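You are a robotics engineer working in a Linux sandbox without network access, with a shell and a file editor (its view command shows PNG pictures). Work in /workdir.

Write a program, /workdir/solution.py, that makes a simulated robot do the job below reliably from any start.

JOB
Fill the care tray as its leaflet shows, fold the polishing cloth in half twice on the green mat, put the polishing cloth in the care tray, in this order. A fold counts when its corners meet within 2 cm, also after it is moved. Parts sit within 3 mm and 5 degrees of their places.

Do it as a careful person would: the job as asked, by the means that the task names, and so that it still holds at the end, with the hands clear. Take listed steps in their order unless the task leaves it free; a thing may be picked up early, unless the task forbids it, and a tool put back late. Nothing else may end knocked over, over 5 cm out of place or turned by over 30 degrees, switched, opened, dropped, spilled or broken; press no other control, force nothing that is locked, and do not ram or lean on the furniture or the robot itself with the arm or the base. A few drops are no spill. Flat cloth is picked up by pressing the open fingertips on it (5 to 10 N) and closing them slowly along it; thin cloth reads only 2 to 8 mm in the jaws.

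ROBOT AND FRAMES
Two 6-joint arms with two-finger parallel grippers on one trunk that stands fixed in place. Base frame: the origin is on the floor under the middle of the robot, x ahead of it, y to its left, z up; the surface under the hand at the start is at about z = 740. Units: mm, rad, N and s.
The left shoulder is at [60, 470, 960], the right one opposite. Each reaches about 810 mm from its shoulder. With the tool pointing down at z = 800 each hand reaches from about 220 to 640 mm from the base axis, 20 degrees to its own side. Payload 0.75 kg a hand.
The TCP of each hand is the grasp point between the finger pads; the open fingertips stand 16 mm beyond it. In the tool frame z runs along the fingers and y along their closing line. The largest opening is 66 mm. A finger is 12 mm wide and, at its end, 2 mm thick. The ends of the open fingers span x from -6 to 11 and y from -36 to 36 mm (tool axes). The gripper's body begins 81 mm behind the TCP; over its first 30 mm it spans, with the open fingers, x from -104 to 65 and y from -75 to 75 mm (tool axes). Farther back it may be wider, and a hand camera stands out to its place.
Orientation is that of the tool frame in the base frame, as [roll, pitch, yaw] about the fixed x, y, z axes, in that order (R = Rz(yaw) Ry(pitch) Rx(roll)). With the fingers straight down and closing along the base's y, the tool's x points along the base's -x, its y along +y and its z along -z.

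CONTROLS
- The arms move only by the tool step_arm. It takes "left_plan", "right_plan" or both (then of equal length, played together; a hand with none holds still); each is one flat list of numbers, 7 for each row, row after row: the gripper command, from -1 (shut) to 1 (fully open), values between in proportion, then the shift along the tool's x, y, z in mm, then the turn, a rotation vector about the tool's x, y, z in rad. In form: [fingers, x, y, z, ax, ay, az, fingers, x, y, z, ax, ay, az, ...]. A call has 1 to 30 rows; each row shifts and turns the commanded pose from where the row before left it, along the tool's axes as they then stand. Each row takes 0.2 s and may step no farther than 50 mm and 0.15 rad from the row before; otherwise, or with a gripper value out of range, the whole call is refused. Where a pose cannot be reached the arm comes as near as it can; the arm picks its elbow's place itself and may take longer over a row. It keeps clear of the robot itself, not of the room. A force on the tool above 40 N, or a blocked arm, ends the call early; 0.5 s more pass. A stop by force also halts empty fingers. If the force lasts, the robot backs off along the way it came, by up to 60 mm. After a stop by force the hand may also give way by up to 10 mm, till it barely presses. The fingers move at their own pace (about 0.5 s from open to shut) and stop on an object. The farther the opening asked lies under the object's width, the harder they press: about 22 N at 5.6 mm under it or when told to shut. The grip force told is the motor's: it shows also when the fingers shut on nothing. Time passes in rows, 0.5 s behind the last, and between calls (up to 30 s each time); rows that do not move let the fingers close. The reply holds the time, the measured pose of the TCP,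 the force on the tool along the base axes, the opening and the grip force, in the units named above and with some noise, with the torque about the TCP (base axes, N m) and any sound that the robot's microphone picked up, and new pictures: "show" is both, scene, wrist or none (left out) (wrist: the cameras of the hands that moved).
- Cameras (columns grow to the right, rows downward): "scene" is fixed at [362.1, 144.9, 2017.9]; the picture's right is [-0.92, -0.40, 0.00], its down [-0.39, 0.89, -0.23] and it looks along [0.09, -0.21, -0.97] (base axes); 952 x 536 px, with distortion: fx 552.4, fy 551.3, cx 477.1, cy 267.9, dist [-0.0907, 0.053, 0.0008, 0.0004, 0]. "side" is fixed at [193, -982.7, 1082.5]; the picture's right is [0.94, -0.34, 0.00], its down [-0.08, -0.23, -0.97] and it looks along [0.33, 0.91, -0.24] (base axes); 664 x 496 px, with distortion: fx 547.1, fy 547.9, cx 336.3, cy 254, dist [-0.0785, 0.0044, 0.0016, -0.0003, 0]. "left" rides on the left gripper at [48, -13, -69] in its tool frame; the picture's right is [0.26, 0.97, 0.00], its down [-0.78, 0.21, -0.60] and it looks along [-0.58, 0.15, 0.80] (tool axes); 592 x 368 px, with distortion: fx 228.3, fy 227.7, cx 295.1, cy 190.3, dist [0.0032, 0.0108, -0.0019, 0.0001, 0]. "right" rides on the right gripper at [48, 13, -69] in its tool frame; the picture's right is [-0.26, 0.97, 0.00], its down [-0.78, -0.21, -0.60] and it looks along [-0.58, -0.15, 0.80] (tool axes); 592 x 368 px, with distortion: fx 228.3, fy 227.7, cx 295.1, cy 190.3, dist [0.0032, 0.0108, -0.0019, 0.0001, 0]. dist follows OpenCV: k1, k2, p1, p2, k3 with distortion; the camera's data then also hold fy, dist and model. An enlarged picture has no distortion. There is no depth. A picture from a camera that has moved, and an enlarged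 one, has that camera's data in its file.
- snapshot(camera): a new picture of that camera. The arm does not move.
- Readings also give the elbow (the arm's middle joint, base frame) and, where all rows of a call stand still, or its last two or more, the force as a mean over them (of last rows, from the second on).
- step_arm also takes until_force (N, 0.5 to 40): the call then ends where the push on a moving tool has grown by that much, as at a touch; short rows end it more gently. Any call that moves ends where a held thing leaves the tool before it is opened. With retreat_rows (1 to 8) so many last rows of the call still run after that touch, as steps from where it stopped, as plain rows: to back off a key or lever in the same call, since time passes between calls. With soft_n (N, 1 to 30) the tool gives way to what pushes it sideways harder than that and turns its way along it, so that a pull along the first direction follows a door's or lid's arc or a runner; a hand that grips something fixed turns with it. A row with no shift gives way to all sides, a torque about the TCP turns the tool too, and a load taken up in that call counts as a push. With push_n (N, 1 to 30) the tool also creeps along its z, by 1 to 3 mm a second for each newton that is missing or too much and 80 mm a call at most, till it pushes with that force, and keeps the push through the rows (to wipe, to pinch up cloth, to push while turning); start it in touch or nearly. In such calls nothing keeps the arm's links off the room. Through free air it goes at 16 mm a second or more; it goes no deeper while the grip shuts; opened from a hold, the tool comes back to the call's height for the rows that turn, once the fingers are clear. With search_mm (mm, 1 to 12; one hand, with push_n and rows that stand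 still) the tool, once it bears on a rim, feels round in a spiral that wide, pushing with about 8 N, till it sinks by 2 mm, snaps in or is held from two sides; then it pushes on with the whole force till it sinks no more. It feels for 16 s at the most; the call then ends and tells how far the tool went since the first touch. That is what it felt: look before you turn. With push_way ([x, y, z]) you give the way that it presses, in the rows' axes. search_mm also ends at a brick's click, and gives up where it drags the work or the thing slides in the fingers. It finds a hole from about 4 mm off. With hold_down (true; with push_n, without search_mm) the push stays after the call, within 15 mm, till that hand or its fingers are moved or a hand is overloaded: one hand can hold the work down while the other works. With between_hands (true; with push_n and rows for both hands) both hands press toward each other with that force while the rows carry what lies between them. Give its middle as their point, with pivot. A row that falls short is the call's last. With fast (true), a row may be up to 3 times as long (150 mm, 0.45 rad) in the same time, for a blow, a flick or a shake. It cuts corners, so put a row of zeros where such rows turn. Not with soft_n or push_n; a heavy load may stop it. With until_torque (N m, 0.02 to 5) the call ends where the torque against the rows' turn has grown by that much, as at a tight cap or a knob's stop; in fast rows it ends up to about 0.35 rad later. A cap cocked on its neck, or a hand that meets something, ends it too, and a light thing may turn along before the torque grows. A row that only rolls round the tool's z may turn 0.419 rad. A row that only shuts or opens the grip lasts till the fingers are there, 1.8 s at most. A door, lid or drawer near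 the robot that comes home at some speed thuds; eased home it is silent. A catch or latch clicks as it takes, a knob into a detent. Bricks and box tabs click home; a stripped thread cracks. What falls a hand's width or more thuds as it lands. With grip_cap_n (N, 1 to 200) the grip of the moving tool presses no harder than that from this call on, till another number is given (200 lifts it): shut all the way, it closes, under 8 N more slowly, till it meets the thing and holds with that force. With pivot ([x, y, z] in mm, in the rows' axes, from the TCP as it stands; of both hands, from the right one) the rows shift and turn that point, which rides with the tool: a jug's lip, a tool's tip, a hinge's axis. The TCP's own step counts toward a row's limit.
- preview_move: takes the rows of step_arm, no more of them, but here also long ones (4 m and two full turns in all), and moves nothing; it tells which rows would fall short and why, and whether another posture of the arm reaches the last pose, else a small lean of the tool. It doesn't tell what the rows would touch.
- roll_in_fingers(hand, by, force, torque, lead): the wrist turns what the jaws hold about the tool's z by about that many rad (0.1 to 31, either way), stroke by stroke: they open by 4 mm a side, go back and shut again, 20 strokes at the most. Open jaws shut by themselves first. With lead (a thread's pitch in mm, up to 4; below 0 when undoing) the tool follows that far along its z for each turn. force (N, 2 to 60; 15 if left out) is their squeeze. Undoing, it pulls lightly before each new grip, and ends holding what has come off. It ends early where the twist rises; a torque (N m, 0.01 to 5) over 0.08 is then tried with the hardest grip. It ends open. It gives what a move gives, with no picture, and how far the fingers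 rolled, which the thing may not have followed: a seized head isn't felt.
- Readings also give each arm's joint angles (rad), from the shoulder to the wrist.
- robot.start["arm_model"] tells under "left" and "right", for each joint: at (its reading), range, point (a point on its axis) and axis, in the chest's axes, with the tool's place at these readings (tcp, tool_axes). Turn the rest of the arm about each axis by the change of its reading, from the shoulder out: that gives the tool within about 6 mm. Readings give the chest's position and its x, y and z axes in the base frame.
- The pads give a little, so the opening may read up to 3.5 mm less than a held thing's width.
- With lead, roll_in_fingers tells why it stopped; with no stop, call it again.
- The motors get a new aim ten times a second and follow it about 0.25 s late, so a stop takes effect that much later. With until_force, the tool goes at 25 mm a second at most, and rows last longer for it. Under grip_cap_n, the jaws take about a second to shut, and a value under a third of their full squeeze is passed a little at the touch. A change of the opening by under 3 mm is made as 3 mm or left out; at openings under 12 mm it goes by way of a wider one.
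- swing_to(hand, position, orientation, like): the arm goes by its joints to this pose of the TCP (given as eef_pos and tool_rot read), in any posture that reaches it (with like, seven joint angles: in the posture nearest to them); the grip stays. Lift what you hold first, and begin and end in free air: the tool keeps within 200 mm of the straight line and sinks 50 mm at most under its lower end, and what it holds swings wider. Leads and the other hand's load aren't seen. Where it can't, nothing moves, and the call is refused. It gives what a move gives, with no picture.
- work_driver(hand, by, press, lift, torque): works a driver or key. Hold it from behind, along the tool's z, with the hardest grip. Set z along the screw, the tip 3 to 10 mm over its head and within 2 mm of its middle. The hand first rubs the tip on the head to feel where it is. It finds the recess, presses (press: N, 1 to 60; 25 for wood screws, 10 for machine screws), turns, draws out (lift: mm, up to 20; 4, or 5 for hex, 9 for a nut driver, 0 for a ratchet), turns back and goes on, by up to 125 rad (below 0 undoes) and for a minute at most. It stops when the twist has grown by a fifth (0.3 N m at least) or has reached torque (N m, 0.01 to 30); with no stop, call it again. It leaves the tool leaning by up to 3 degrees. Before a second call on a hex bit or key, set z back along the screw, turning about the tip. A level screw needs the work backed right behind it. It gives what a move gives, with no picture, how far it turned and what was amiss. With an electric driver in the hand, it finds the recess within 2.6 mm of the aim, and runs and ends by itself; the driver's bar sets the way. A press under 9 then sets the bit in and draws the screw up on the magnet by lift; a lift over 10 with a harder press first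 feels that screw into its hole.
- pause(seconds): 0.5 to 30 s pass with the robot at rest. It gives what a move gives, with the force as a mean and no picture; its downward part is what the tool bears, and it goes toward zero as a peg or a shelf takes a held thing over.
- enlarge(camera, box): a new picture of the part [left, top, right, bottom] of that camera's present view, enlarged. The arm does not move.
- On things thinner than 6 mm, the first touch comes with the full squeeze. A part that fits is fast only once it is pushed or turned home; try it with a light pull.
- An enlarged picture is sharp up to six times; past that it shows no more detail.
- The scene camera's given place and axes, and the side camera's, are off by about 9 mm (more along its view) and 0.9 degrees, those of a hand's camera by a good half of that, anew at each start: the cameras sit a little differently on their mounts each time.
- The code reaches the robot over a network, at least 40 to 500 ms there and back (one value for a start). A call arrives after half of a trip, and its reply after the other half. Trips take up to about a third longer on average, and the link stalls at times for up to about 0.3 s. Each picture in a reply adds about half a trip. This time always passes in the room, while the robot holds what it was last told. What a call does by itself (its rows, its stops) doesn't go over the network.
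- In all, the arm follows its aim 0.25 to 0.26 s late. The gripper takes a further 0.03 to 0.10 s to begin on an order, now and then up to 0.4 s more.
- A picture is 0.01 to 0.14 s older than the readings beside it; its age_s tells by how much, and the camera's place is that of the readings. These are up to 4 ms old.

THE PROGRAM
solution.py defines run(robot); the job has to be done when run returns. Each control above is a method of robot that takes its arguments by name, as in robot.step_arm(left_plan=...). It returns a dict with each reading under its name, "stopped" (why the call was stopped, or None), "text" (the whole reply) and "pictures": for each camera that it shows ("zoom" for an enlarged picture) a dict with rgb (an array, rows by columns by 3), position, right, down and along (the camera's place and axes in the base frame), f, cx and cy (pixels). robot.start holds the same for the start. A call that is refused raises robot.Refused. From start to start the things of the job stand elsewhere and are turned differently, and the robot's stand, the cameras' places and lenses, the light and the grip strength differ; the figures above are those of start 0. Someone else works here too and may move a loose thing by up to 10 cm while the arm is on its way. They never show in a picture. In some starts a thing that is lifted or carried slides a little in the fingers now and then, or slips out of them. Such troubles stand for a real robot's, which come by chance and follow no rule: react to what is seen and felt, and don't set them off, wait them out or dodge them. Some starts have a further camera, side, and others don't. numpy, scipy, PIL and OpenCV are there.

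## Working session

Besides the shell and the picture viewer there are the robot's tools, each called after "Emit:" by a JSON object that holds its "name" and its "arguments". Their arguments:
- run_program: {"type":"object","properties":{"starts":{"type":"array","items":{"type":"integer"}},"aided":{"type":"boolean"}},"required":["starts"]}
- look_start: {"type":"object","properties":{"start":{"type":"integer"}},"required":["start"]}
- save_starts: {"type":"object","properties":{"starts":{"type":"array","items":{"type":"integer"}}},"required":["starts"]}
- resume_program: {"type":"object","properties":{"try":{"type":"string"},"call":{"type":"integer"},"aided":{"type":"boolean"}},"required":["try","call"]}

Start 0 reads:
time_s: 0.0
left_eef_pos: [358.4, 675.2, 1021.4]
left_tool_rot: [-3.126, -0.023, -3.138]
left_force: [0.0, -0.5, -0.4]
left_wrist_torque: [0.03, -0.01, 0.02]
left_finger_gap: 66.0
left_finger_force: 0.0
left_joint angles: [-0.602, 0.037, 0.0, 1.656, 0.0, 1.477, -0.599]
left_elbow: [117.9, 509.9, 1257.9]
right_eef_pos: [354.0, -220.8, 1006.1]
right_tool_rot: [-3.133, -0.01, -3.136]
right_force: [0.6, -0.1, -0.3]
right_wrist_torque: [0.0, -0.03, -0.02]
right_finger_gap: 66.0
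right_finger_force: 0.0
right_joint angles: [0.703, 0.108, 0.0, 1.616, 0.002, 1.431, 0.696]
right_elbow: [129.9, -411.0, 1251.9]
chest position: [0.1, -0.0, 960.0]
chest axes: [[1.0, 0.0004, 0.0], [-0.0004, 1.0, 0.0], [0.0, 0.0, 1.0]]
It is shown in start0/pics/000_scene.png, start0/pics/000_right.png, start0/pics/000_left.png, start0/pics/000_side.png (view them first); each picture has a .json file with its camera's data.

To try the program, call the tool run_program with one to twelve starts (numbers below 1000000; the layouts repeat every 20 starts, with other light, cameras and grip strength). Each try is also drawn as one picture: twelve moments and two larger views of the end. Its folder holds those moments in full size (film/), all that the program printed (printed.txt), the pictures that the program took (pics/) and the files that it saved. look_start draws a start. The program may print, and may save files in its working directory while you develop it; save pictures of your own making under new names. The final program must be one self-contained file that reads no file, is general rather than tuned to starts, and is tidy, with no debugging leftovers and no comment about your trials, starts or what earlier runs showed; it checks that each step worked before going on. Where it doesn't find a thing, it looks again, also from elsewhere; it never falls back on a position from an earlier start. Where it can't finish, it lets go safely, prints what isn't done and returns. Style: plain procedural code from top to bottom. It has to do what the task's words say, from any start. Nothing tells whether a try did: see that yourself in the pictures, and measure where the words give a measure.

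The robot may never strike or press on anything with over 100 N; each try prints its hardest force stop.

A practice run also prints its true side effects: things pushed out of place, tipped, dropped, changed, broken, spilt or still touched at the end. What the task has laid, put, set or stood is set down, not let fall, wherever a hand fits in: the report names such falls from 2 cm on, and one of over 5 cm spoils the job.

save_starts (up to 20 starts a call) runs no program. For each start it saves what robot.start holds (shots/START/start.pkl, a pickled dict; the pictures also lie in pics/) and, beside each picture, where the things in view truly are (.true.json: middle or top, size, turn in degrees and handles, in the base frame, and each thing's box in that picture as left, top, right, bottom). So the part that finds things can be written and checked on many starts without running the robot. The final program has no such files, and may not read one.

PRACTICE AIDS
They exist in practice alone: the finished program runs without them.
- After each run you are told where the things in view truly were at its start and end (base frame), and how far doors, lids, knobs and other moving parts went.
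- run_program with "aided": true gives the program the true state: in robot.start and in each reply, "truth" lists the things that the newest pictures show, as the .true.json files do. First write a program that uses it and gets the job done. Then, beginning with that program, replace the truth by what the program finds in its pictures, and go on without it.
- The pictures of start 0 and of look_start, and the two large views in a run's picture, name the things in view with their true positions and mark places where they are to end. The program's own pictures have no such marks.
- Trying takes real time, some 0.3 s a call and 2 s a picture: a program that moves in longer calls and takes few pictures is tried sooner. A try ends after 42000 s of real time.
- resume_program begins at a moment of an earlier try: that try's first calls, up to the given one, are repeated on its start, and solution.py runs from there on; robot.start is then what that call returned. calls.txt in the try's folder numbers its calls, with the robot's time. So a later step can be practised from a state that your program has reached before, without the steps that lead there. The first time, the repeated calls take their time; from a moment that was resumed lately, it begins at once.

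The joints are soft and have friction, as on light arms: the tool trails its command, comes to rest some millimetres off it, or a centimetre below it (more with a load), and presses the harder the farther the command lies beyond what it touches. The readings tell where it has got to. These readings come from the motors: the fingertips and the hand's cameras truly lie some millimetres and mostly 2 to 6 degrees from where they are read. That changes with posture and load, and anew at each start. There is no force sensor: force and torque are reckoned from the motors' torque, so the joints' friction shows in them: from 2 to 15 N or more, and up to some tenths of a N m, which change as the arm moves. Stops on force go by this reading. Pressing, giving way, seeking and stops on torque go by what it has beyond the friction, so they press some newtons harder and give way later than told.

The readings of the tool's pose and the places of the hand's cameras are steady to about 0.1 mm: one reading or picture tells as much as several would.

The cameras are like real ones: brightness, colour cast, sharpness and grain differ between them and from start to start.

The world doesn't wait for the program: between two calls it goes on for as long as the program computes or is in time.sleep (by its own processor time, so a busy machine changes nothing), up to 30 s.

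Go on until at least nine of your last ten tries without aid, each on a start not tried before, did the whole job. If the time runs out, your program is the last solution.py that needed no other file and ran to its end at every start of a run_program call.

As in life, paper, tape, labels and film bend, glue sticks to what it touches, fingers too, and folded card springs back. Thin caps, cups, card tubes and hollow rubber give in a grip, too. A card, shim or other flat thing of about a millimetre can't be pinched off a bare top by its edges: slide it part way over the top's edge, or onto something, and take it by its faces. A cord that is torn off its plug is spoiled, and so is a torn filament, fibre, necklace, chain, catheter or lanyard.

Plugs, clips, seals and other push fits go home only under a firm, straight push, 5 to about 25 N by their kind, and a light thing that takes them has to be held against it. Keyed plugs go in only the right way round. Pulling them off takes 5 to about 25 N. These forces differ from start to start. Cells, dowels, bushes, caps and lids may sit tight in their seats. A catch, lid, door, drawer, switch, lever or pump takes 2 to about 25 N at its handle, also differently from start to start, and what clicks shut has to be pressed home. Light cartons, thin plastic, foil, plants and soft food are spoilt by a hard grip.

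```bash
cd /workdir; ls -laR . | head -50; for f in start0/pics/*.json; do echo $f; cat $f; echo; done; nproc; free -g; python3 -c "import cv2, scipy, numpy; print(cv2.__version__, scipy.__version__, numpy.__version__)"
```

```text
.:
total 16
drwxr-xr-x  4 agent agent 4096 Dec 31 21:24 .
drwxr-xr-x 22 root  root  4096 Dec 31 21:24 ..
drwxr-xr-x  2 agent agent 4096 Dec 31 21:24 pics
drwxr-xr-x  3 agent agent 4096 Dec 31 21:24 start0

./pics:
total 8
drwxr-xr-x 2 agent agent 4096 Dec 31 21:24 .
drwxr-xr-x 4 agent agent 4096 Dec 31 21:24 ..

./start0:
total 12
drwxr-xr-x 3 agent agent 4096 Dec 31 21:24 .
drwxr-xr-x 4 agent agent 4096 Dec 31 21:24 ..
drwxr-xr-x 2 agent agent 4096 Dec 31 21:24 pics

./start0/pics:
total 1800
drwxr-xr-x 2 agent agent   4096 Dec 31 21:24 .
drwxr-xr-x 3 agent agent   4096 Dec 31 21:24 ..
-rw-r--r-- 1 agent agent    274 Jan  1  1970 000_left.json
-rw-r--r-- 1 agent agent 295234 Jan  1  1970 000_left.png
-rw-r--r-- 1 agent agent    275 Jan  1  1970 000_right.json
-rw-r--r-- 1 agent agent 300724 Jan  1  1970 000_right.png
-rw-r--r-- 1 agent agent    274 Jan  1  1970 000_scene.json
-rw-r--r-- 1 agent agent 784683 Jan  1  1970 000_scene.png
-rw-r--r-- 1 agent agent    276 Jan  1  1970 000_side.json
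-rw-r--r-- 1 agent agent 428630 Jan  1  1970 000_side.png
start0/pics/000_left.json
{"position": [311.3, 664.0, 1092.6], "right": [-0.2584, 0.966, -0.0083], "down": [0.7892, 0.2161, 0.5749], "along": [0.5571, 0.1419, -0.8182], "f": 228.3, "cx": 295.1, "cy": 190.3, "fy": 227.7, "dist": [0.0032, 0.0108, -0.0019, 0.0001, 0], "model": "radial", "age_s": 0.046}
start0/pics/000_right.json
{"position": [307.9, -207.9, 1075.6], "right": [0.2529, 0.9675, -0.0106], "down": [0.7841, -0.1986, 0.588], "along": [0.5669, -0.157, -0.8087], "f": 228.3, "cx": 295.1, "cy": 190.3, "fy": 227.7, "dist": [0.0032, 0.0108, -0.0019, 0.0001, 0], "model": "radial", "age_s": 0.045}
start0/pics/000_scene.json
{"position": [362.1, 144.9, 2017.9], "right": [-0.9179, -0.3969, 0.0], "down": [-0.3864, 0.8936, -0.2283], "along": [0.0906, -0.2096, -0.9736], "f": 552.4, "cx": 477.1, "cy": 267.9, "fy": 551.3, "dist": [-0.0907, 0.053, 0.0008, 0.0004, 0], "model": "radial", "age_s": 0.038}
start0/pics/000_side.json
{"position": [193.0, -982.7, 1082.5], "right": [0.9414, -0.3373, 0.0], "down": [-0.0817, -0.2281, -0.9702], "along": [0.3273, 0.9133, -0.2423], "f": 547.1, "cx": 336.3, "cy": 254.0, "fy": 547.9, "dist": [-0.0785, 0.0044, 0.0016, -0.0003, 0], "model": "radial", "age_s": 0.042}
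2
               total        used        free      shared  buff/cache   available
Mem:               3           0           3           0           0           3
Swap:              0           0           0
4.12.0 1.16.1 2.3.5
```

View /workdir/start0/pics/000_scene.png

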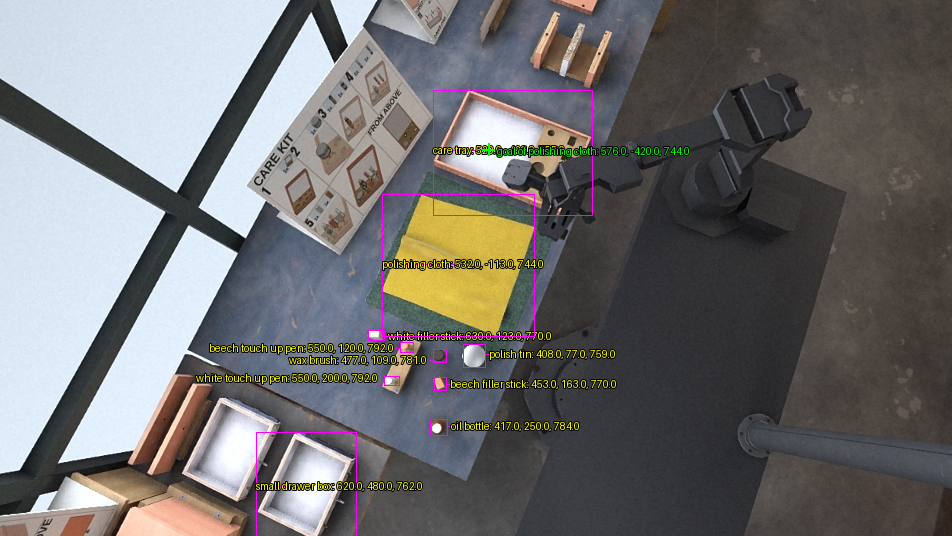

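View /workdir/start0/pics/000_right.png

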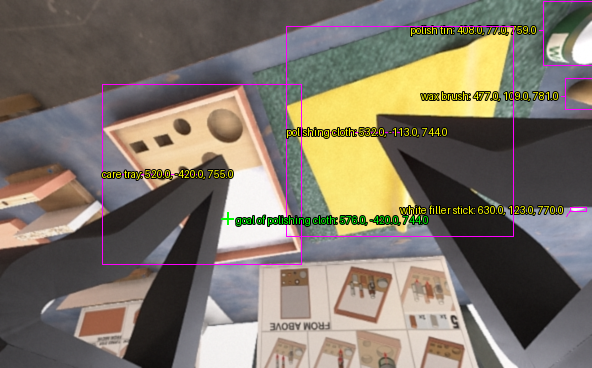

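View /workdir/start0/pics/000_left.png

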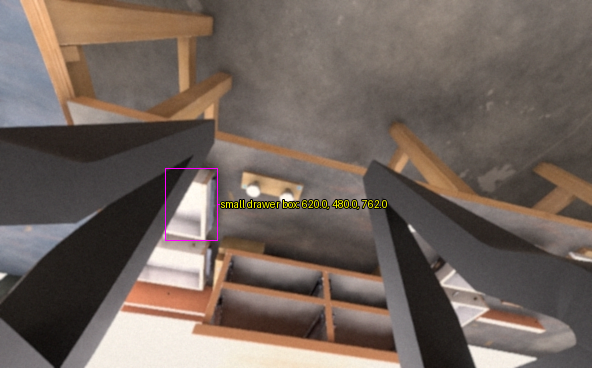

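View /workdir/start0/pics/000_side.png

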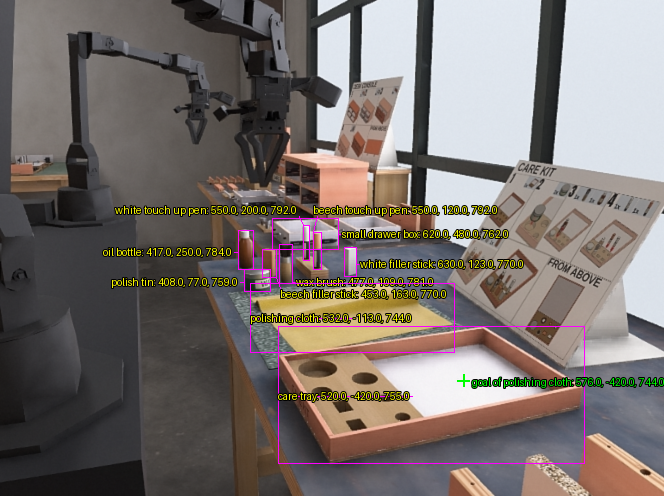

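Emit:
{"name": "save_starts", "arguments": {"starts": [0,1,2,3,4,5,6,7,8,9,10,11,12,13,14,15,16,17,18,19]}}

```text
shots/0: start.pkl, pics/000_scene.true.json, pics/000_right.true.json, pics/000_left.true.json, pics/000_side.true.json
shots/1: start.pkl, pics/000_scene.true.json, pics/000_right.true.json, pics/000_left.true.json, pics/000_side.true.json
shots/2: start.pkl, pics/000_scene.true.json, pics/000_right.true.json, pics/000_left.true.json, pics/000_side.true.json
shots/3: start.pkl, pics/000_scene.true.json, pics/000_right.true.json, pics/000_left.true.json, pics/000_side.true.json
shots/4: start.pkl, pics/000_scene.true.json, pics/000_right.true.json, pics/000_left.true.json, pics/000_side.true.json
shots/5: start.pkl, pics/000_scene.true.json, pics/000_right.true.json, pics/000_left.true.json, pics/000_side.true.json
shots/6: start.pkl, pics/000_scene.true.json, pics/000_right.true.json, pics/000_left.true.json, pics/000_side.true.json
shots/7: start.pkl, pics/000_scene.true.json, pics/000_right.true.json, pics/000_left.true.json, pics/000_side.true.json
shots/8: start.pkl, pics/000_scene.true.json, pics/000_right.true.json, pics/000_left.true.json, pics/000_side.true.json
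shots/9: start.pkl, pics/000_scene.true.json, pics/000_right.true.json, pics/000_left.true.json, pics/000_side.true.json
shots/10: start.pkl, pics/000_scene.true.json, pics/000_right.true.json, pics/000_left.true.json, pics/000_side.true.json
shots/11: start.pkl, pics/000_scene.true.json, pics/000_right.true.json, pics/000_left.true.json, pics/000_side.true.json
shots/12: start.pkl, pics/000_scene.true.json, pics/000_right.true.json, pics/000_left.true.json, pics/000_side.true.json
shots/13: start.pkl, pics/000_scene.true.json, pics/000_right.true.json, pics/000_left.true.json, pics/000_side.true.json
shots/14: start.pkl, pics/000_scene.true.json, pics/000_right.true.json, pics/000_left.true.json, pics/000_side.true.json
shots/15: start.pkl, pics/000_scene.true.json, pics/000_right.true.json, pics/000_left.true.json, pics/000_side.true.json
shots/16: start.pkl, pics/000_scene.true.json, pics/000_right.true.json, pics/000_left.true.json, pics/000_side.true.json
shots/17: start.pkl, pics/000_scene.true.json, pics/000_right.true.json, pics/000_left.true.json, pics/000_side.true.json
shots/18: start.pkl, pics/000_scene.true.json, pics/000_right.true.json, pics/000_left.true.json, pics/000_side.true.json
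shots/19: start.pkl, pics/000_scene.true.json, pics/000_right.true.json, pics/000_left.true.json, pics/000_side.true.json
```

```bash
cd /workdir; ls shots/0 shots/0/pics; cat shots/0/pics/000_scene.true.json; python3 -c "
import pickle
d=pickle.load(open('shots/0/start.pkl','rb'))
for k,v in d.items():
    if k=='pictures':
        for c,p in v.items(): print(c,{a:(b if a!='rgb' else b.shape) for a,b in p.items()})
    else: print(k,v)
"
```

```text
shots/0:
pics
start.pkl

shots/0/pics:
000_left.json
000_left.png
000_left.true.json
000_right.json
000_right.png
000_right.true.json
000_scene.json
000_scene.png
000_scene.true.json
000_side.json
000_side.png
000_side.true.json
{"time_s": 0.0, "things": [{"name": "polish tin", "centre": [408.0, 77.0, 759.0], "size": [51.0, 51.0, 36.0], "yaw": 51.0, "tilt": 3, "foot_top_z": [739.0, 779.0], "box": [463, 344, 485, 367]}, {"name": "oil bottle", "centre": [417.0, 250.0, 784.0], "size": [32.0, 32.0, 88.0], "yaw": 156.0, "tilt": 0, "foot_top_z": [740.0, 828.0], "box": [430, 419, 447, 435]}, {"name": "wax brush", "centre": [477.0, 109.0, 781.0], "size": [27.0, 27.0, 82.0], "yaw": 90.0, "tilt": 0, "foot_top_z": [740.0, 822.0], "box": [433, 349, 446, 362]}, {"name": "beech touch up pen", "centre": [550.0, 120.0, 792.0], "size": [17.0, 17.0, 96.0], "yaw": -90.0, "tilt": 0, "foot_top_z": [744.0, 840.0], "box": [400, 342, 413, 352]}, {"name": "white touch up pen", "centre": [550.0, 200.0, 792.0], "size": [17.0, 17.0, 96.0], "yaw": -90.0, "tilt": 0, "foot_top_z": [744.0, 840.0], "box": [384, 376, 399, 385]}, {"name": "beech filler stick", "centre": [453.0, 163.0, 770.0], "size": [24.0, 16.0, 60.0], "yaw": -41.0, "tilt": 0, "foot_top_z": [740.0, 800.0], "box": [434, 377, 446, 390]}, {"name": "white filler stick", "centre": [630.0, 123.0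, 770.0], "size": [24.0, 16.0, 60.0], "yaw": 21.0, "tilt": 0, "foot_top_z": [740.0, 800.0], "box": [368, 330, 384, 340]}, {"name": "polishing cloth", "centre": [532.0, -113.0, 744.0], "corners": [[380.0, 14.0, 743.0], [398.0, -263.0, 743.0], [683.0, -231.0, 743.0], [668.0, 24.0, 743.0]], "top_z": 767.0, "own_corners": [[380.0, 14.0, 743.0], [398.0, -263.0, 743.0], [683.0, -231.0, 743.0], [668.0, 24.0, 743.0]], "lies_open": 0.94, "box": [382, 194, 534, 336]}, {"name": "green mat", "top": [520.0, -115.0, 742.0], "size": [360.0, 350.0], "yaw": -90.0}, {"name": "care tray", "top": [576.0, -420.0, 744.0], "size": [200.0, 206.0], "yaw": -90.0}, {"name": "care tray", "centre": [520.0, -420.0, 755.0], "size": [212.0, 330.0, 30.0], "yaw": -90.0, "tilt": 0, "foot_top_z": [740.0, 770.0], "box": [433, 90, 592, 215]}, {"name": "small drawer box", "centre": [620.0, 480.0, 762.0], "size": [192.0, 44.0, 160.0], "yaw": -90.0, "tilt": 90, "foot_top_z": [740.0, 784.0], "box": [256, 432, 356, 540]}]}stopped None
text time_s: 0.0
left_eef_pos: [358.4, 675.2, 1021.4]
left_tool_rot: [-3.126, -0.023, -3.138]
left_force: [0.0, -0.5, -0.4]
left_wrist_torque: [0.03, -0.01, 0.02]
left_finger_gap: 66.0
left_finger_force: 0.0
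left_joint angles: [-0.602, 0.037, 0.0, 1.656, 0.0, 1.477, -0.599]
left_elbow: [117.9, 509.9, 1257.9]
right_eef_pos: [354.0, -220.8, 1006.1]
right_tool_rot: [-3.133, -0.01, -3.136]
right_force: [0.6, -0.1, -0.3]
right_wrist_torque: [0.0, -0.03, -0.02]
right_finger_gap: 66.0
right_finger_force: 0.0
right_joint angles: [0.703, 0.108, 0.0, 1.616, 0.002, 1.431, 0.696]
right_elbow: [129.9, -411.0, 1251.9]
chest position: [0.1, -0.0, 960.0]
chest axes: [[1.0, 0.0004, 0.0], [-0.0004, 1.0, 0.0], [0.0, 0.0, 1.0]]
time_s 0.0
left_eef_pos [358.4, 675.2, 1021.4]
left_tool_rot [-3.126, -0.023, -3.138]
left_force [0.0, -0.5, -0.4]
left_wrist_torque [0.03, -0.01, 0.02]
left_finger_gap 66.0
left_finger_force 0.0
left_joint angles [-0.602, 0.037, 0.0, 1.656, 0.0, 1.477, -0.599]
left_elbow [117.9, 509.9, 1257.9]
right_eef_pos [354.0, -220.8, 1006.1]
right_tool_rot [-3.133, -0.01, -3.136]
right_force [0.6, -0.1, -0.3]
right_wrist_torque [0.0, -0.03, -0.02]
right_finger_gap 66.0
right_finger_force 0.0
right_joint angles [0.703, 0.108, 0.0, 1.616, 0.002, 1.431, 0.696]
right_elbow [129.9, -411.0, 1251.9]
chest position [0.1, -0.0, 960.0]
chest axes [[1.0, 0.0004, 0.0], [-0.0004, 1.0, 0.0], [0.0, 0.0, 1.0]]
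scene {'position': array([ 362.1,  144.9, 2017.9]), 'right': array([-0.9179, -0.3969,  0.    ]), 'down': array([-0.3864,  0.8936, -0.2283]), 'along': array([ 0.0906, -0.2096, -0.9736]), 'f': 552.4, 'cx': 477.1, 'cy': 267.9, 'fy': 551.3, 'dist': array([-0.0907,  0.053 ,  0.0008,  0.0004,  0.    ]), 'model': 'radial', 'age_s': 0.038, 'rgb': (536, 952, 3)}
right {'position': array([ 307.9, -207.9, 1075.6]), 'right': array([ 0.2529,  0.9675, -0.0106]), 'down': array([ 0.7841, -0.1986,  0.588 ]), 'along': array([ 0.5669, -0.157 , -0.8087]), 'f': 228.3, 'cx': 295.1, 'cy': 190.3, 'fy': 227.7, 'dist': array([ 0.0032,  0.0108, -0.0019,  0.0001,  0.    ]), 'model': 'radial', 'age_s': 0.045, 'rgb': (368, 592, 3)}
left {'position': array([ 311.3,  664. , 1092.6]), 'right': array([-0.2584,  0.966 , -0.0083]), 'down': array([0.7892, 0.2161, 0.5749]), 'along': array([ 0.5571,  0.1419, -0.8182]), 'f': 228.3, 'cx': 295.1, 'cy': 190.3, 'fy': 227.7, 'dist': array([ 0.0032,  0.0108, -0.0019,  0.0001,  0.    ]), 'model': 'radial', 'age_s': 0.046, 'rgb': (368, 592, 3)}
side {'position': array([ 193. , -982.7, 1082.5]), 'right': array([ 0.9414, -0.3373,  0.    ]), 'down': array([-0.0817, -0.2281, -0.9702]), 'along': array([ 0.3273,  0.9133, -0.2423]), 'f': 547.1, 'cx': 336.3, 'cy': 254.0, 'fy': 547.9, 'dist': array([-0.0785,  0.0044,  0.0016, -0.0003,  0.    ]), 'model': 'radial', 'age_s': 0.042, 'rgb': (496, 664, 3)}
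arm_model {'left': {'at': [-0.60179, 0.03648, 0.0, 1.65632, 0.00035, 1.47707, -0.59882], 'range': [[-3.05433, 3.05433], [-1.81514, 1.22173], [0.0, 0.0], [0.03491, 3.10669], [-3.05433, 3.05433], [-1.8326, 2.19911], [-3.05433, 3.05433]], 'point': [[60.0, 470.0, -48.0], [60.0, 470.0, 0.0], [60.0, 470.0, 0.0], [118.1, 509.9, 297.6], [281.7, 622.3, 273.3], [363.5, 678.5, 261.1], [361.1, 676.7, 156.4]], 'axis': [[0.0, 0.0, -1.0], [-0.5661, 0.8243, 0.0], [0.0, 0.0, 0.0], [-0.5661, 0.8243, 0.0], [-0.8182, -0.5619, 0.1218], [-0.5661, 0.8243, -0.0003], [0.0231, 0.0163, 0.9996]], 'slides': [False, False, False, False, False, False, False], 'tcp': [359.0, 675.2, 61.4], 'tool_axes': [[-0.9997, -0.0036, 0.0224], [-0.0039, 0.9999, -0.0162], [-0.0223, -0.0163, -0.9996]]}, 'right': {'at': [0.70267, 0.10804, 0.0, 1.6167, 0.00122, 1.43152, 0.69726], 'range': [[-3.05433, 3.05433], [-1.81514, 1.22173], [0.0, 0.0], [0.03491, 3.10669], [-3.05433, 3.05433], [-1.8326, 2.19911], [-3.05433, 3.05433]], 'point': [[60.0, -470.0, -48.1], [60.0, -470.0, 0.0], [60.0, -470.0, 0.0], [129.9, -410.8, 291.8], [280.7, -283.1, 261.2], [356.1, -219.3, 245.8], [354.8, -220.2, 141.1]], 'axis': [[0.0, 0.0, 1.0], [-0.6462, 0.7631, 0.0], [0.0, 0.0, 0.0], [-0.6462, 0.7631, 0.0], [0.7541, 0.6386, -0.1534], [-0.6461, 0.7633, 0.0012], [-0.0121, -0.0086, -0.9999]], 'slides': [False, False, False, False, False, False, False], 'tcp': [353.8, -221.0, 46.1], 'tool_axes': [[-0.9999, -0.0044, 0.0113], [-0.0045, 1.0, -0.0086], [-0.0113, -0.0086, -0.9999]]}}
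```

View /workdir/shots/0/pics/000_scene.png

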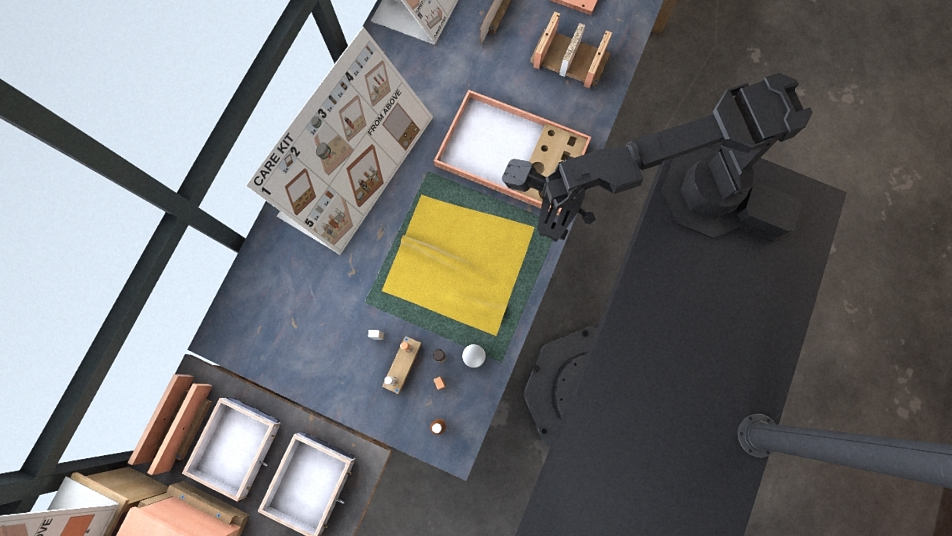

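```bash
cd /workdir; mkdir -p v; cat > montage.py <<'E'
import cv2, numpy as np, sys
def montage(files, cols, out, scale=1.0, labels=None):
    ims=[cv2.imread(f) if isinstance(f,str) else f for f in files]
    ims=[cv2.resize(i,None,fx=scale,fy=scale,interpolation=cv2.INTER_AREA if scale<1 else cv2.INTER_CUBIC) for i in ims]
    h=max(i.shape[0] for i in ims); w=max(i.shape[1] for i in ims)
    rows=(len(ims)+cols-1)//cols
    M=np.zeros((rows*h,cols*w,3),np.uint8)
    for k,i in enumerate(ims):
        r,c=divmod(k,cols); M[r*h:r*h+i.shape[0],c*w:c*w+i.shape[1]]=i
        lab=labels[k] if labels else (files[k].split('/')[-1] if isinstance(files[k],str) else str(k))
        cv2.putText(M,str(lab),(c*w+4,r*h+16),0,0.5,(0,0,255),1)
    cv2.imwrite(out,M)
if __name__=='__main__':
    montage(sys.argv[4:],int(sys.argv[2]),sys.argv[1],float(sys.argv[3]))
E
python3 -c "
from montage import *
montage([f'shots/{i}/pics/000_scene.png' for i in range(1,7)],2,'v/a.png',1,list(range(1,7)))
montage([f'shots/{i}/pics/000_scene.png' for i in range(7,13)],2,'v/b.png',1,list(range(7,13)))
montage([f'shots/{i}/pics/000_scene.png' for i in range(13,20)],2,'v/c.png',1,list(range(13,20)))
import json,pickle
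for i in range(20):
    d=pickle.load(open(f'shots/{i}/start.pkl','rb'))
    print('==',i,list(d['pictures']),d['left_eef_pos'],d['right_eef_pos'],d['pictures']['scene']['position'], d['arm_model']['right']['point'][1])
    for t in json.load(open(f'shots/{i}/pics/000_scene.true.json'))['things']:
        if i<4 : print('  ',t['name'],t.get('centre',t.get('top')),t.get('size'),t.get('yaw'),t.get('own_corners',''),t.get('top_z',''))
"
```

```text
== 0 ['scene', 'right', 'left', 'side'] [358.4, 675.2, 1021.4] [354.0, -220.8, 1006.1] [ 362.1  144.9 2017.9] [60.0, -470.0, 0.0]
   polish tin [408.0, 77.0, 759.0] [51.0, 51.0, 36.0] 51.0  
   oil bottle [417.0, 250.0, 784.0] [32.0, 32.0, 88.0] 156.0  
   wax brush [477.0, 109.0, 781.0] [27.0, 27.0, 82.0] 90.0  
   beech touch up pen [550.0, 120.0, 792.0] [17.0, 17.0, 96.0] -90.0  
   white touch up pen [550.0, 200.0, 792.0] [17.0, 17.0, 96.0] -90.0  
   beech filler stick [453.0, 163.0, 770.0] [24.0, 16.0, 60.0] -41.0  
   white filler stick [630.0, 123.0, 770.0] [24.0, 16.0, 60.0] 21.0  
   polishing cloth [532.0, -113.0, 744.0] None None [[380.0, 14.0, 743.0], [398.0, -263.0, 743.0], [683.0, -231.0, 743.0], [668.0, 24.0, 743.0]] 767.0
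   green mat [520.0, -115.0, 742.0] [360.0, 350.0] -90.0  
   care tray [576.0, -420.0, 744.0] [200.0, 206.0] -90.0  
   care tray [520.0, -420.0, 755.0] [212.0, 330.0, 30.0] -90.0  
   small drawer box [620.0, 480.0, 762.0] [192.0, 44.0, 160.0] -90.0  
== 1 ['scene', 'right', 'left', 'side'] [330.3, 711.6, 1029.7] [272.3, -93.5, 1072.3] [ -99.3  348.6 2253.5] [60.0, -470.0, 0.0]
   polish tin [390.0, 226.0, 758.0] [51.0, 51.0, 36.0] -56.0  
   oil bottle [627.0, 172.0, 784.0] [32.0, 32.0, 88.0] 140.0  
   wax brush [643.0, 236.0, 781.0] [27.0, 27.0, 82.0] -105.0  
   beech touch up pen [500.0, 170.0, 792.0] [17.0, 17.0, 96.0] -90.0  
   white touch up pen [500.0, 250.0, 792.0] [17.0, 17.0, 96.0] -90.0  
   beech filler stick [301.0, 187.0, 770.0] [24.0, 16.0, 60.0] 121.0  
   white filler stick [412.0, 150.0, 770.0] [24.0, 16.0, 60.0] -106.0  
   polishing cloth [482.0, -29.0, 744.0] None None [[330.0, 98.0, 743.0], [348.0, -179.0, 743.0], [633.0, -147.0, 743.0], [618.0, 108.0, 743.0]] 767.0
   green mat [470.0, -65.0, 742.0] [360.0, 350.0] -90.0  
   care tray [526.0, -370.0, 744.0] [200.0, 206.0] -90.0  
   small drawer box [570.0, 530.0, 762.0] [192.0, 44.0, 160.0] -90.0  
== 2 ['scene', 'right', 'left', 'side'] [309.0, 732.1, 997.4] [325.4, -136.3, 1013.2] [ 131.   102.1 1977.5] [60.0, -470.0, 0.0]
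   polish tin [659.0, 257.0, 758.0] [51.0, 51.0, 36.0] -84.0  
   oil bottle [431.0, 317.0, 784.0] [32.0, 32.0, 88.0] -110.0  
   wax brush [576.0, 201.0, 781.0] [27.0, 27.0, 82.0] 81.0  
   beech touch up pen [500.0, 220.0, 792.0] [17.0, 17.0, 96.0] -90.0  
   white touch up pen [500.0, 300.0, 792.0] [17.0, 17.0, 96.0] -90.0  
   beech filler stick [585.0, 294.0, 770.0] [24.0, 16.0, 60.0] -67.0  
   white filler stick [360.0, 213.0, 770.0] [24.0, 16.0, 60.0] 85.0  
   polishing cloth [479.0, -26.0, 745.0] None None [[321.0, 93.0, 743.0], [353.0, -183.0, 743.0], [636.0, -136.0, 743.0], [608.0, 118.0, 743.0]] 767.0
   green mat [470.0, -15.0, 742.0] [360.0, 350.0] -90.0  
   care tray [526.0, -320.0, 744.0] [200.0, 206.0] -90.0  
   care tray [470.0, -320.0, 755.0] [212.0, 330.0, 30.0] -90.0  
   small drawer box [570.0, 580.0, 762.0] [192.0, 44.0, 160.0] -90.0  
== 3 ['scene', 'right', 'left', 'side'] [377.3, 235.0, 1009.5] [284.1, -45.5, 1042.8] [ 231.4 -200.9 1809.2] [60.0, -470.0, 0.0]
   polish tin [368.0, 330.0, 758.0] [51.0, 51.0, 36.0] -145.0  
   oil bottle [591.0, 291.0, 784.0] [32.0, 32.0, 88.0] 178.0  
   wax brush [396.0, 414.0, 781.0] [27.0, 27.0, 82.0] 82.0  
   beech touch up pen [500.0, 270.0, 792.0] [17.0, 17.0, 96.0] -90.0  
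   white touch up pen [500.0, 350.0, 792.0] [17.0, 17.0, 96.0] -90.0  
   beech filler stick [425.0, 257.0, 770.0] [24.0, 16.0, 60.0] -60.0  
   white filler stick [314.0, 255.0, 770.0] [24.0, 16.0, 60.0] 44.0  
   polishing cloth [479.0, 44.0, 744.0] None None [[339.0, 185.0, 743.0], [331.0, -93.0, 743.0], [618.0, -87.0, 743.0], [627.0, 168.0, 743.0]] 767.0
   green mat [470.0, 35.0, 742.0] [360.0, 350.0] -90.0  
   care tray [526.0, -270.0, 744.0] [200.0, 206.0] -90.0  
   care tray [470.0, -270.0, 755.0] [212.0, 330.0, 30.0] -90.0  
== 4 ['scene', 'right', 'left', 'side'] [372.7, 260.8, 997.9] [343.3, -81.0, 1018.2] [ 147.5 -133.  1796.3] [60.0, -470.0, 0.0]
== 5 ['scene', 'right', 'left', 'side'] [315.3, 159.5, 1036.9] [280.1, -65.3, 953.0] [ 252.   217.3 1833.5] [60.0, -470.0, 0.0]
== 6 ['scene', 'right', 'left', 'side'] [303.9, 738.8, 1063.5] [328.4, -128.2, 993.3] [ 224.8  201.6 1988.5] [60.0, -470.0, 0.0]
== 7 ['scene', 'right', 'left', 'side'] [350.5, 279.2, 1063.4] [336.0, -106.0, 1040.9] [  -9.    11.3 1770.7] [60.0, -470.0, 0.0]
== 8 ['scene', 'right', 'left', 'side'] [350.8, 384.5, 1064.7] [351.7, -10.4, 951.7] [ 207.3 -237.6 1784.6] [60.0, -470.0, 0.0]
== 9 ['scene', 'right', 'left', 'side'] [418.3, 277.1, 1033.2] [331.2, -120.7, 1040.3] [ 175.9 -173.4 1829.8] [60.0, -470.0, 0.0]
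== 10 ['scene', 'right', 'left', 'side'] [323.8, 264.4, 1074.7] [287.8, -25.8, 1065.7] [ 150.3  -49.7 1841.8] [60.0, -470.0, 0.0]
== 11 ['scene', 'right', 'left', 'side'] [294.8, 746.4, 1029.5] [272.9, -93.9, 1066.0] [ 100.6   32.3 1962.1] [60.0, -470.0, 0.0]
== 12 ['scene', 'right', 'left', 'side'] [300.6, 739.8, 988.9] [324.8, -136.4, 1039.5] [ 149.6   94.  1979.2] [60.0, -470.0, 0.0]
== 13 ['scene', 'right', 'left', 'side'] [298.3, 743.5, 1034.0] [271.8, -97.2, 1070.2] [ 224.9  151.7 1988.2] [60.0, -470.0, 0.0]
== 14 ['scene', 'right', 'left', 'side'] [445.8, 359.0, 990.7] [348.7, -49.5, 1004.3] [ 297.8  -18.6 1852.9] [60.0, -470.0, 0.0]
== 15 ['scene', 'right', 'left', 'side'] [397.9, 298.6, 1041.3] [350.2, -43.1, 1024.4] [ 669.1  -72.2 1829. ] [60.0, -470.0, 0.0]
== 16 ['scene', 'right', 'left', 'side'] [360.0, 210.5, 1055.0] [326.4, -133.7, 1053.5] [ 133.2 -308.6 2148.2] [60.0, -470.0, 0.0]
== 17 ['scene', 'right', 'left', 'side'] [355.1, 219.8, 1055.7] [338.1, -99.9, 1023.1] [ 201.4 -142.6 1825. ] [60.0, -470.0, 0.0]
== 18 ['scene', 'right', 'left', 'side'] [319.1, 152.5, 1068.6] [330.8, -121.9, 1041.6] [  93.3  192.  2160.4] [60.0, -470.0, 0.0]
== 19 ['scene', 'right', 'left', 'side'] [296.4, 742.3, 971.6] [333.7, -113.2, 1020.0] [ 214.5 -131.6 1938.9] [60.0, -470.0, 0.0]
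```

View /workdir/v/a.png

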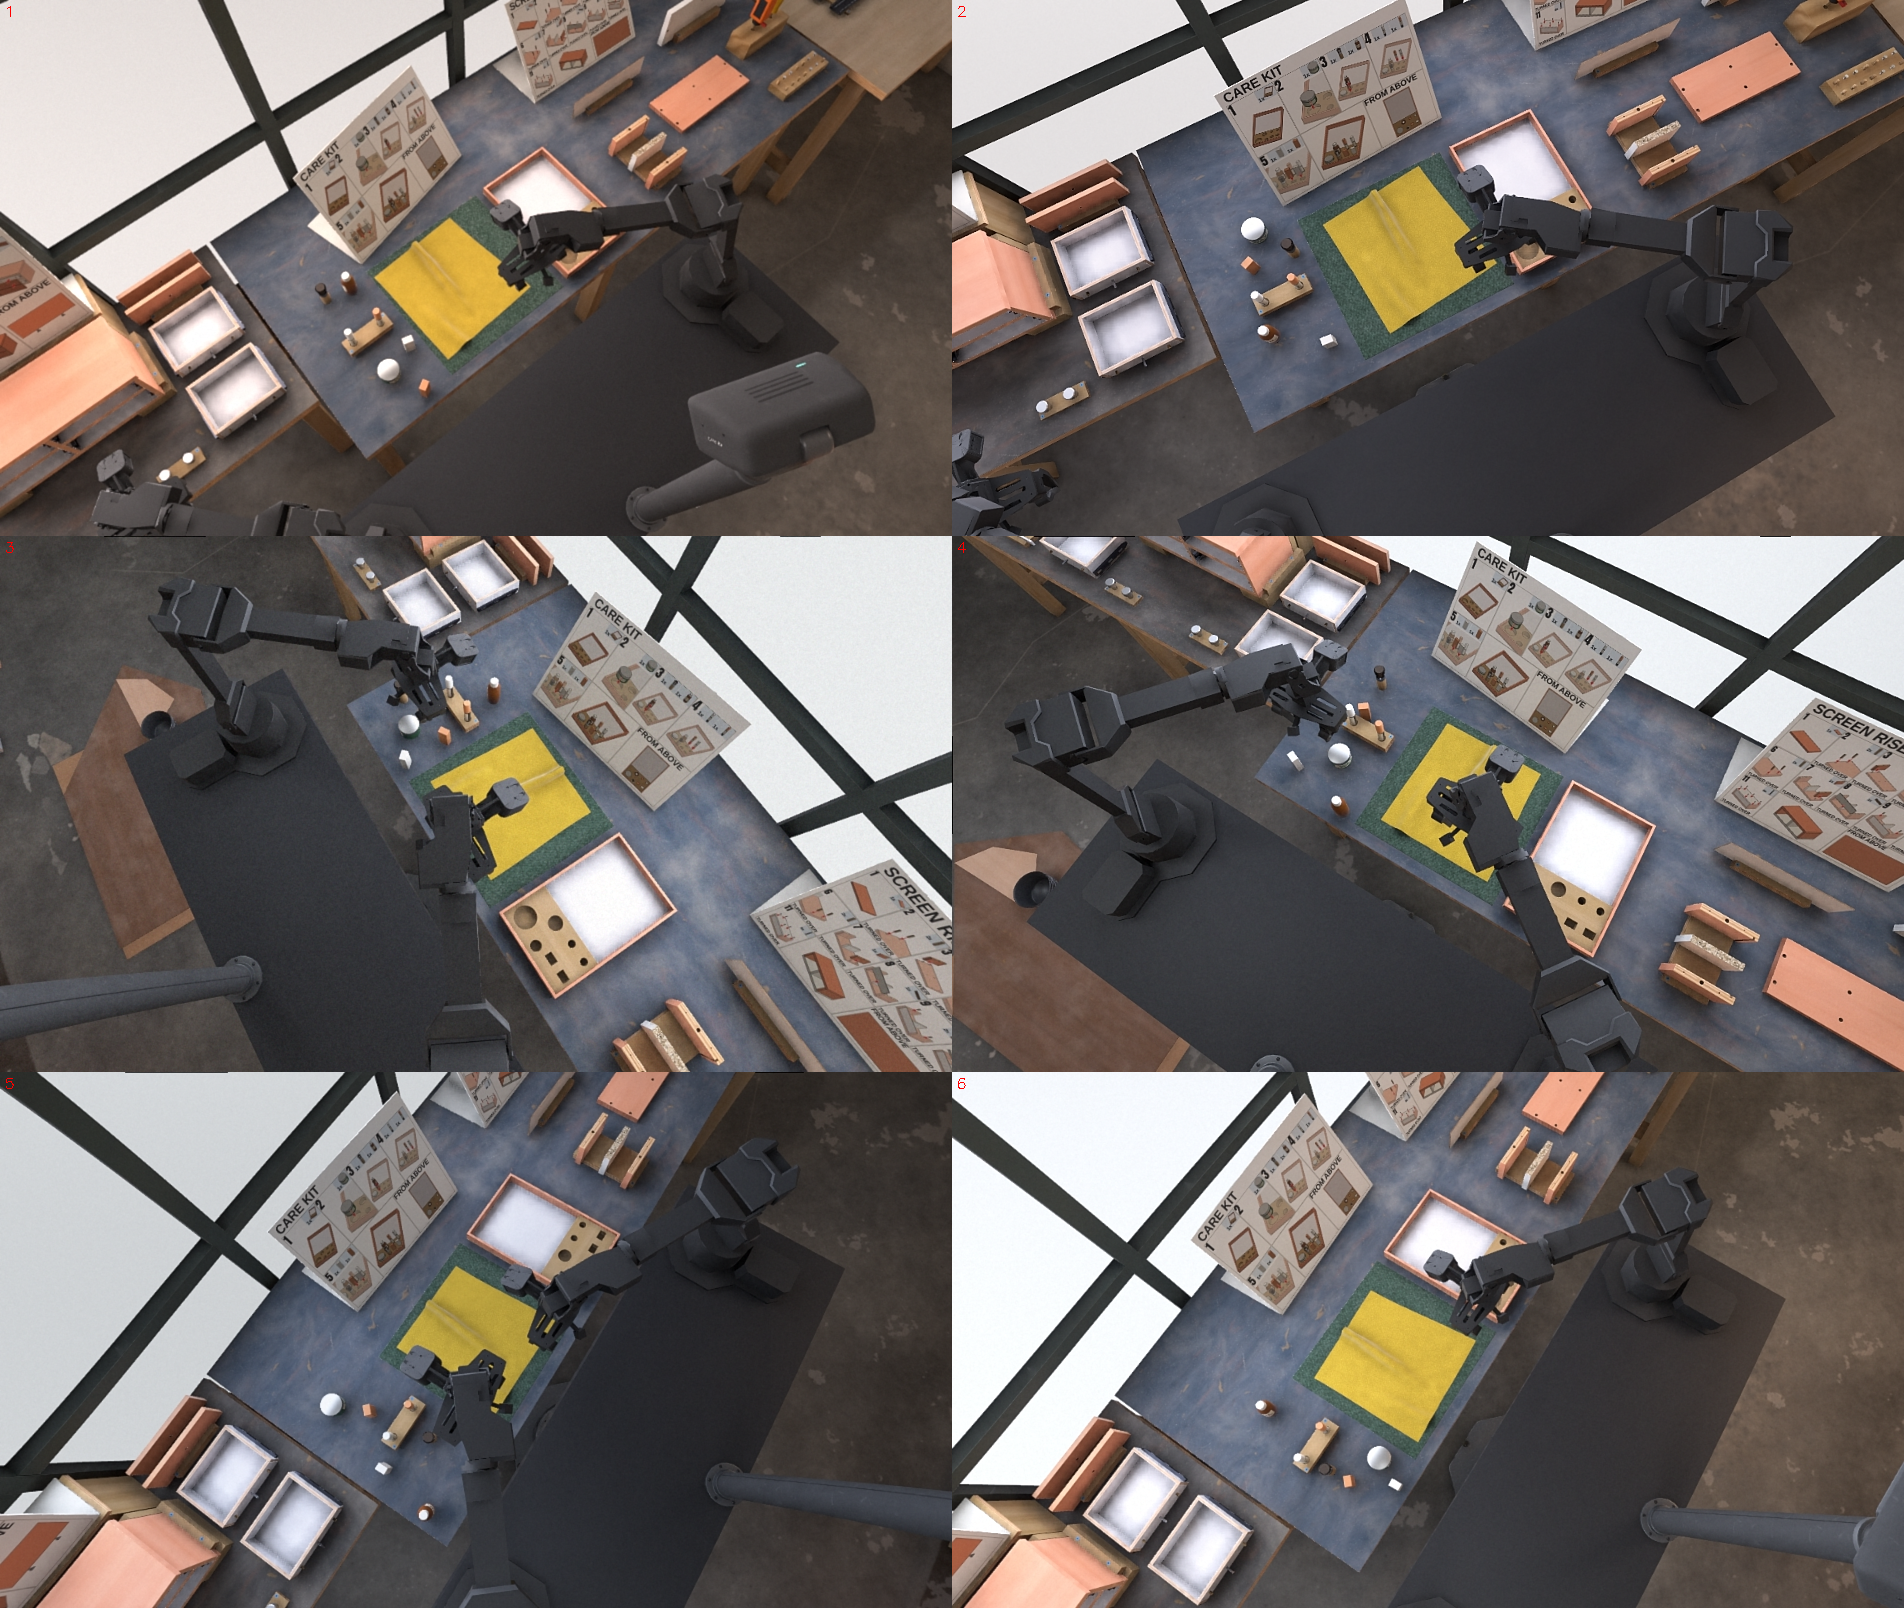

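```bash
cd /workdir; python3 -c "
import json,pickle,glob
for i in range(20):
    T={}
    for c in ['scene','right','left','side']:
      for t in json.load(open(f'shots/{i}/pics/000_{c}.true.json'))['things']:
        T[t['name']+('_top' if 'top' in t else '')]=t
    s=f'{i:2d} '
    for n in ['care tray','green mat_top','polish tin','oil bottle','wax brush','beech touch up pen','white touch up pen','beech filler stick','white filler stick','polishing cloth']:
        t=T.get(n)
        if t is None: s+=' | none'; continue
        p=t.get('centre',t.get('top'))
        s+=f' |{p[0]:4.0f},{p[1]:4.0f}'
        if n in ('care tray','beech filler stick','white filler stick'): s+=f',{t[\"yaw\"]:4.0f}'
    print(s)
    print('      ',T['polishing cloth']['own_corners'], set(T)-set(['care tray','care tray_top','green mat_top','polish tin','oil bottle','wax brush','beech touch up pen','white touch up pen','beech filler stick','white filler stick','polishing cloth']))
"
cat > solution.py <<'E'
import numpy as np, cv2
def run(robot):
    p = robot.start['pictures']['scene']
    def proj(P):
        d = np.array(P)-p['position']
        z = d@p['along']
        return p['cx']+p['f']*(d@p['right'])/z, p['cy']+p['f']*(d@p['down'])/z
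    print([k for k in dir(robot) if not k.startswith('_')])
    print(robot.start.get('truth'))
    r = robot.enlarge(camera='scene', box=[240, 20, 440, 260])
    print(r['text'], {k: v for k, v in r['pictures']['zoom'].items() if k!='rgb'}, r['pictures']['zoom']['rgb'].shape)
    r = robot.enlarge(camera='side', box=[470, 150, 664, 360])
    r = robot.enlarge(camera='scene', box=[270, 130, 400, 260])
    r = robot.enlarge(camera='scene', box=[305, 50, 435, 180])
    r = robot.enlarge(camera='right', box=[250, 245, 460, 368])
    r = robot.enlarge(camera='scene', box=[355, 315, 500, 450])
    r = robot.enlarge(camera='side', box=[225, 205, 375, 305])
    r = robot.enlarge(camera='right', box=[100, 80, 260, 200])
    print(r['text'], {k: v for k, v in r['pictures']['zoom'].items() if k!='rgb'}, r['pictures']['zoom']['rgb'].shape)
E
```

```text
 0  | 520,-420, -90 | 520,-115 | 408,  77 | 417, 250 | 477, 109 | 550, 120 | 550, 200 | 453, 163, -41 | 630, 123,  21 | 532,-113
       [[380.0, 14.0, 743.0], [398.0, -263.0, 743.0], [683.0, -231.0, 743.0], [668.0, 24.0, 743.0]] {'small drawer box'}
 1  | none | 470, -65 | 390, 226 | 627, 172 | 643, 236 | 500, 170 | 500, 250 | 301, 187, 121 | 412, 150,-106 | 482, -29
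       [[330.0, 98.0, 743.0], [348.0, -179.0, 743.0], [633.0, -147.0, 743.0], [618.0, 108.0, 743.0]] {'small drawer box'}
 2  | 470,-320, -90 | 470, -15 | 659, 257 | 431, 317 | 576, 201 | 500, 220 | 500, 300 | 585, 294, -67 | 360, 213,  85 | 479, -26
       [[321.0, 93.0, 743.0], [353.0, -183.0, 743.0], [636.0, -136.0, 743.0], [608.0, 118.0, 743.0]] {'small drawer box'}
 3  | 470,-270, -90 | 470,  35 | 368, 330 | 591, 291 | 396, 414 | 500, 270 | 500, 350 | 425, 257, -60 | 314, 255,  44 | 479,  44
       [[339.0, 185.0, 743.0], [331.0, -93.0, 743.0], [618.0, -87.0, 743.0], [627.0, 168.0, 743.0]] set()
 4  | 470,-320, -90 | 470, -15 | 411, 281 | 305, 205 | 626, 303 | 500, 220 | 500, 300 | 534, 290, -53 | 345, 358,  68 | 478, -18
       [[334.0, 118.0, 743.0], [335.0, -160.0, 743.0], [622.0, -145.0, 743.0], [622.0, 111.0, 743.0]] {'small drawer box'}
 5  | 420,-320, -90 | 420, -15 | 612, 318 | 294, 393 | 376, 255 | 450, 220 | 450, 300 | 528, 281, -44 | 427, 367,-178 | 425,  -5
       [[283.0, 133.0, 743.0], [280.0, -144.0, 743.0], [566.0, -134.0, 743.0], [571.0, 122.0, 743.0]] set()
 6  | 470,-320, -90 | 470, -15 | 363, 207 | 640, 254 | 442, 289 | 500, 220 | 500, 300 | 389, 284, 134 | 299, 235,   4 | 462,   0
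       [[311.0, 129.0, 743.0], [326.0, -149.0, 743.0], [612.0, -120.0, 743.0], [600.0, 136.0, 743.0]] {'small drawer box'}
 7  | 420,-270, -90 | 420,  35 | 297, 352 | 494, 353 | 673, 273 | 450, 270 | 450, 350 | 375, 408,  78 | 295, 229, 102 | 425,  51
       [[266.0, 169.0, 743.0], [299.0, -106.0, 743.0], [582.0, -58.0, 743.0], [553.0, 196.0, 743.0]] set()
 8  | 470,-220, -90 | 470,  85 | 384, 371 | 541, 319 | 461, 475 | 500, 320 | 500, 400 | 667, 292,  77 | 645, 460, -85 | 481,  89
       [[327.0, 214.0, 743.0], [349.0, -63.0, 743.0], [634.0, -27.0, 743.0], [615.0, 228.0, 743.0]] set()
 9  | 470,-320, -90 | 470, -15 | 462, 392 | 323, 239 | 681, 169 | 500, 220 | 500, 300 | 340, 292, 137 | 430, 268,-160 | 475, -32
       [[315.0, 85.0, 743.0], [351.0, -191.0, 743.0], [633.0, -140.0, 743.0], [602.0, 114.0, 743.0]] {'small drawer box'}
10  | 470,-270, -90 | 470,  35 | 328, 380 | 584, 407 | 694, 265 | 500, 270 | 500, 350 | 383, 291, -90 | 324, 458,  32 | 482,  60
       [[338.0, 196.0, 743.0], [339.0, -82.0, 743.0], [625.0, -67.0, 743.0], [626.0, 188.0, 743.0]] set()
11  | 470,-320, -90 | 470, -15 | 316, 386 | 511, 368 | 648, 268 | 500, 220 | 500, 300 | 367, 216, 123 | 295, 227, -24 | 469, -30
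       [[320.0, 100.0, 743.0], [332.0, -177.0, 743.0], [617.0, -151.0, 743.0], [608.0, 104.0, 743.0]] {'small drawer box'}
12  | 470,-320, -90 | 470, -15 | 421, 244 | 331, 229 | 479, 377 | 500, 220 | 500, 300 | 665, 277, -81 | 698, 192,-148 | 475, -19
       [[323.0, 108.0, 743.0], [340.0, -169.0, 743.0], [626.0, -137.0, 743.0], [611.0, 118.0, 743.0]] {'small drawer box'}
13  | 520,-320, -90 | 520, -15 | 644, 268 | 691, 182 | 467, 283 | 550, 220 | 550, 300 | 400, 352, -49 | 613, 350, -53 | 528, -30
       [[375.0, 96.0, 743.0], [394.0, -181.0, 743.0], [679.0, -148.0, 743.0], [664.0, 108.0, 743.0]] set()
14  | 470,-270, -90 | 470,  35 | 573, 430 | 645, 304 | 320, 343 | 500, 270 | 500, 350 | 429, 344, -62 | 435, 264, -61 | 485,  64
       [[332.0, 190.0, 743.0], [351.0, -87.0, 743.0], [636.0, -54.0, 743.0], [621.0, 202.0, 743.0]] {'small drawer box'}
15  | 520,-270, -90 | 520,  35 | 390, 294 | 647, 421 | 400, 411 | 550, 270 | 550, 350 | 559, 443, -35 | 465, 431,  -3 | 518,  74
       [[364.0, 198.0, 743.0], [387.0, -79.0, 743.0], [671.0, -41.0, 743.0], [651.0, 214.0, 743.0]] set()
16  | 470,-320, -90 | 470, -15 | 367, 373 | 636, 326 | 593, 218 | 500, 220 | 500, 300 | 320, 290, 153 | 435, 240, 122 | 474, -17
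       [[310.0, 94.0, 743.0], [356.0, -180.0, 743.0], [636.0, -119.0, 743.0], [595.0, 134.0, 743.0]] set()
17  | 470,-320, -90 | 470, -15 | 586, 193 | 493, 372 | 314, 228 | 500, 220 | 500, 300 | 328, 274,  31 | 617, 317,-164 | 460, -15
       [[307.0, 110.0, 743.0], [327.0, -166.0, 743.0], [612.0, -132.0, 743.0], [595.0, 123.0, 743.0]] set()
18  | 470,-320, -90 | 470, -15 | 388, 251 | 570, 280 | 352, 337 | 500, 220 | 500, 300 | 466, 256, 161 | 566, 382, -94 | 467,   8
       [[305.0, 122.0, 743.0], [346.0, -153.0, 743.0], [627.0, -97.0, 743.0], [591.0, 157.0, 743.0]] set()
19  | 470,-320, -90 | 470, -15 | 300, 336 | 398, 210 | 608, 234 | 500, 220 | 500, 300 | 388, 344, -55 | 283, 258,  85 | 479, -24
       [[330.0, 107.0, 743.0], [341.0, -171.0, 743.0], [627.0, -146.0, 743.0], [619.0, 110.0, 743.0]] {'small drawer box'}
```

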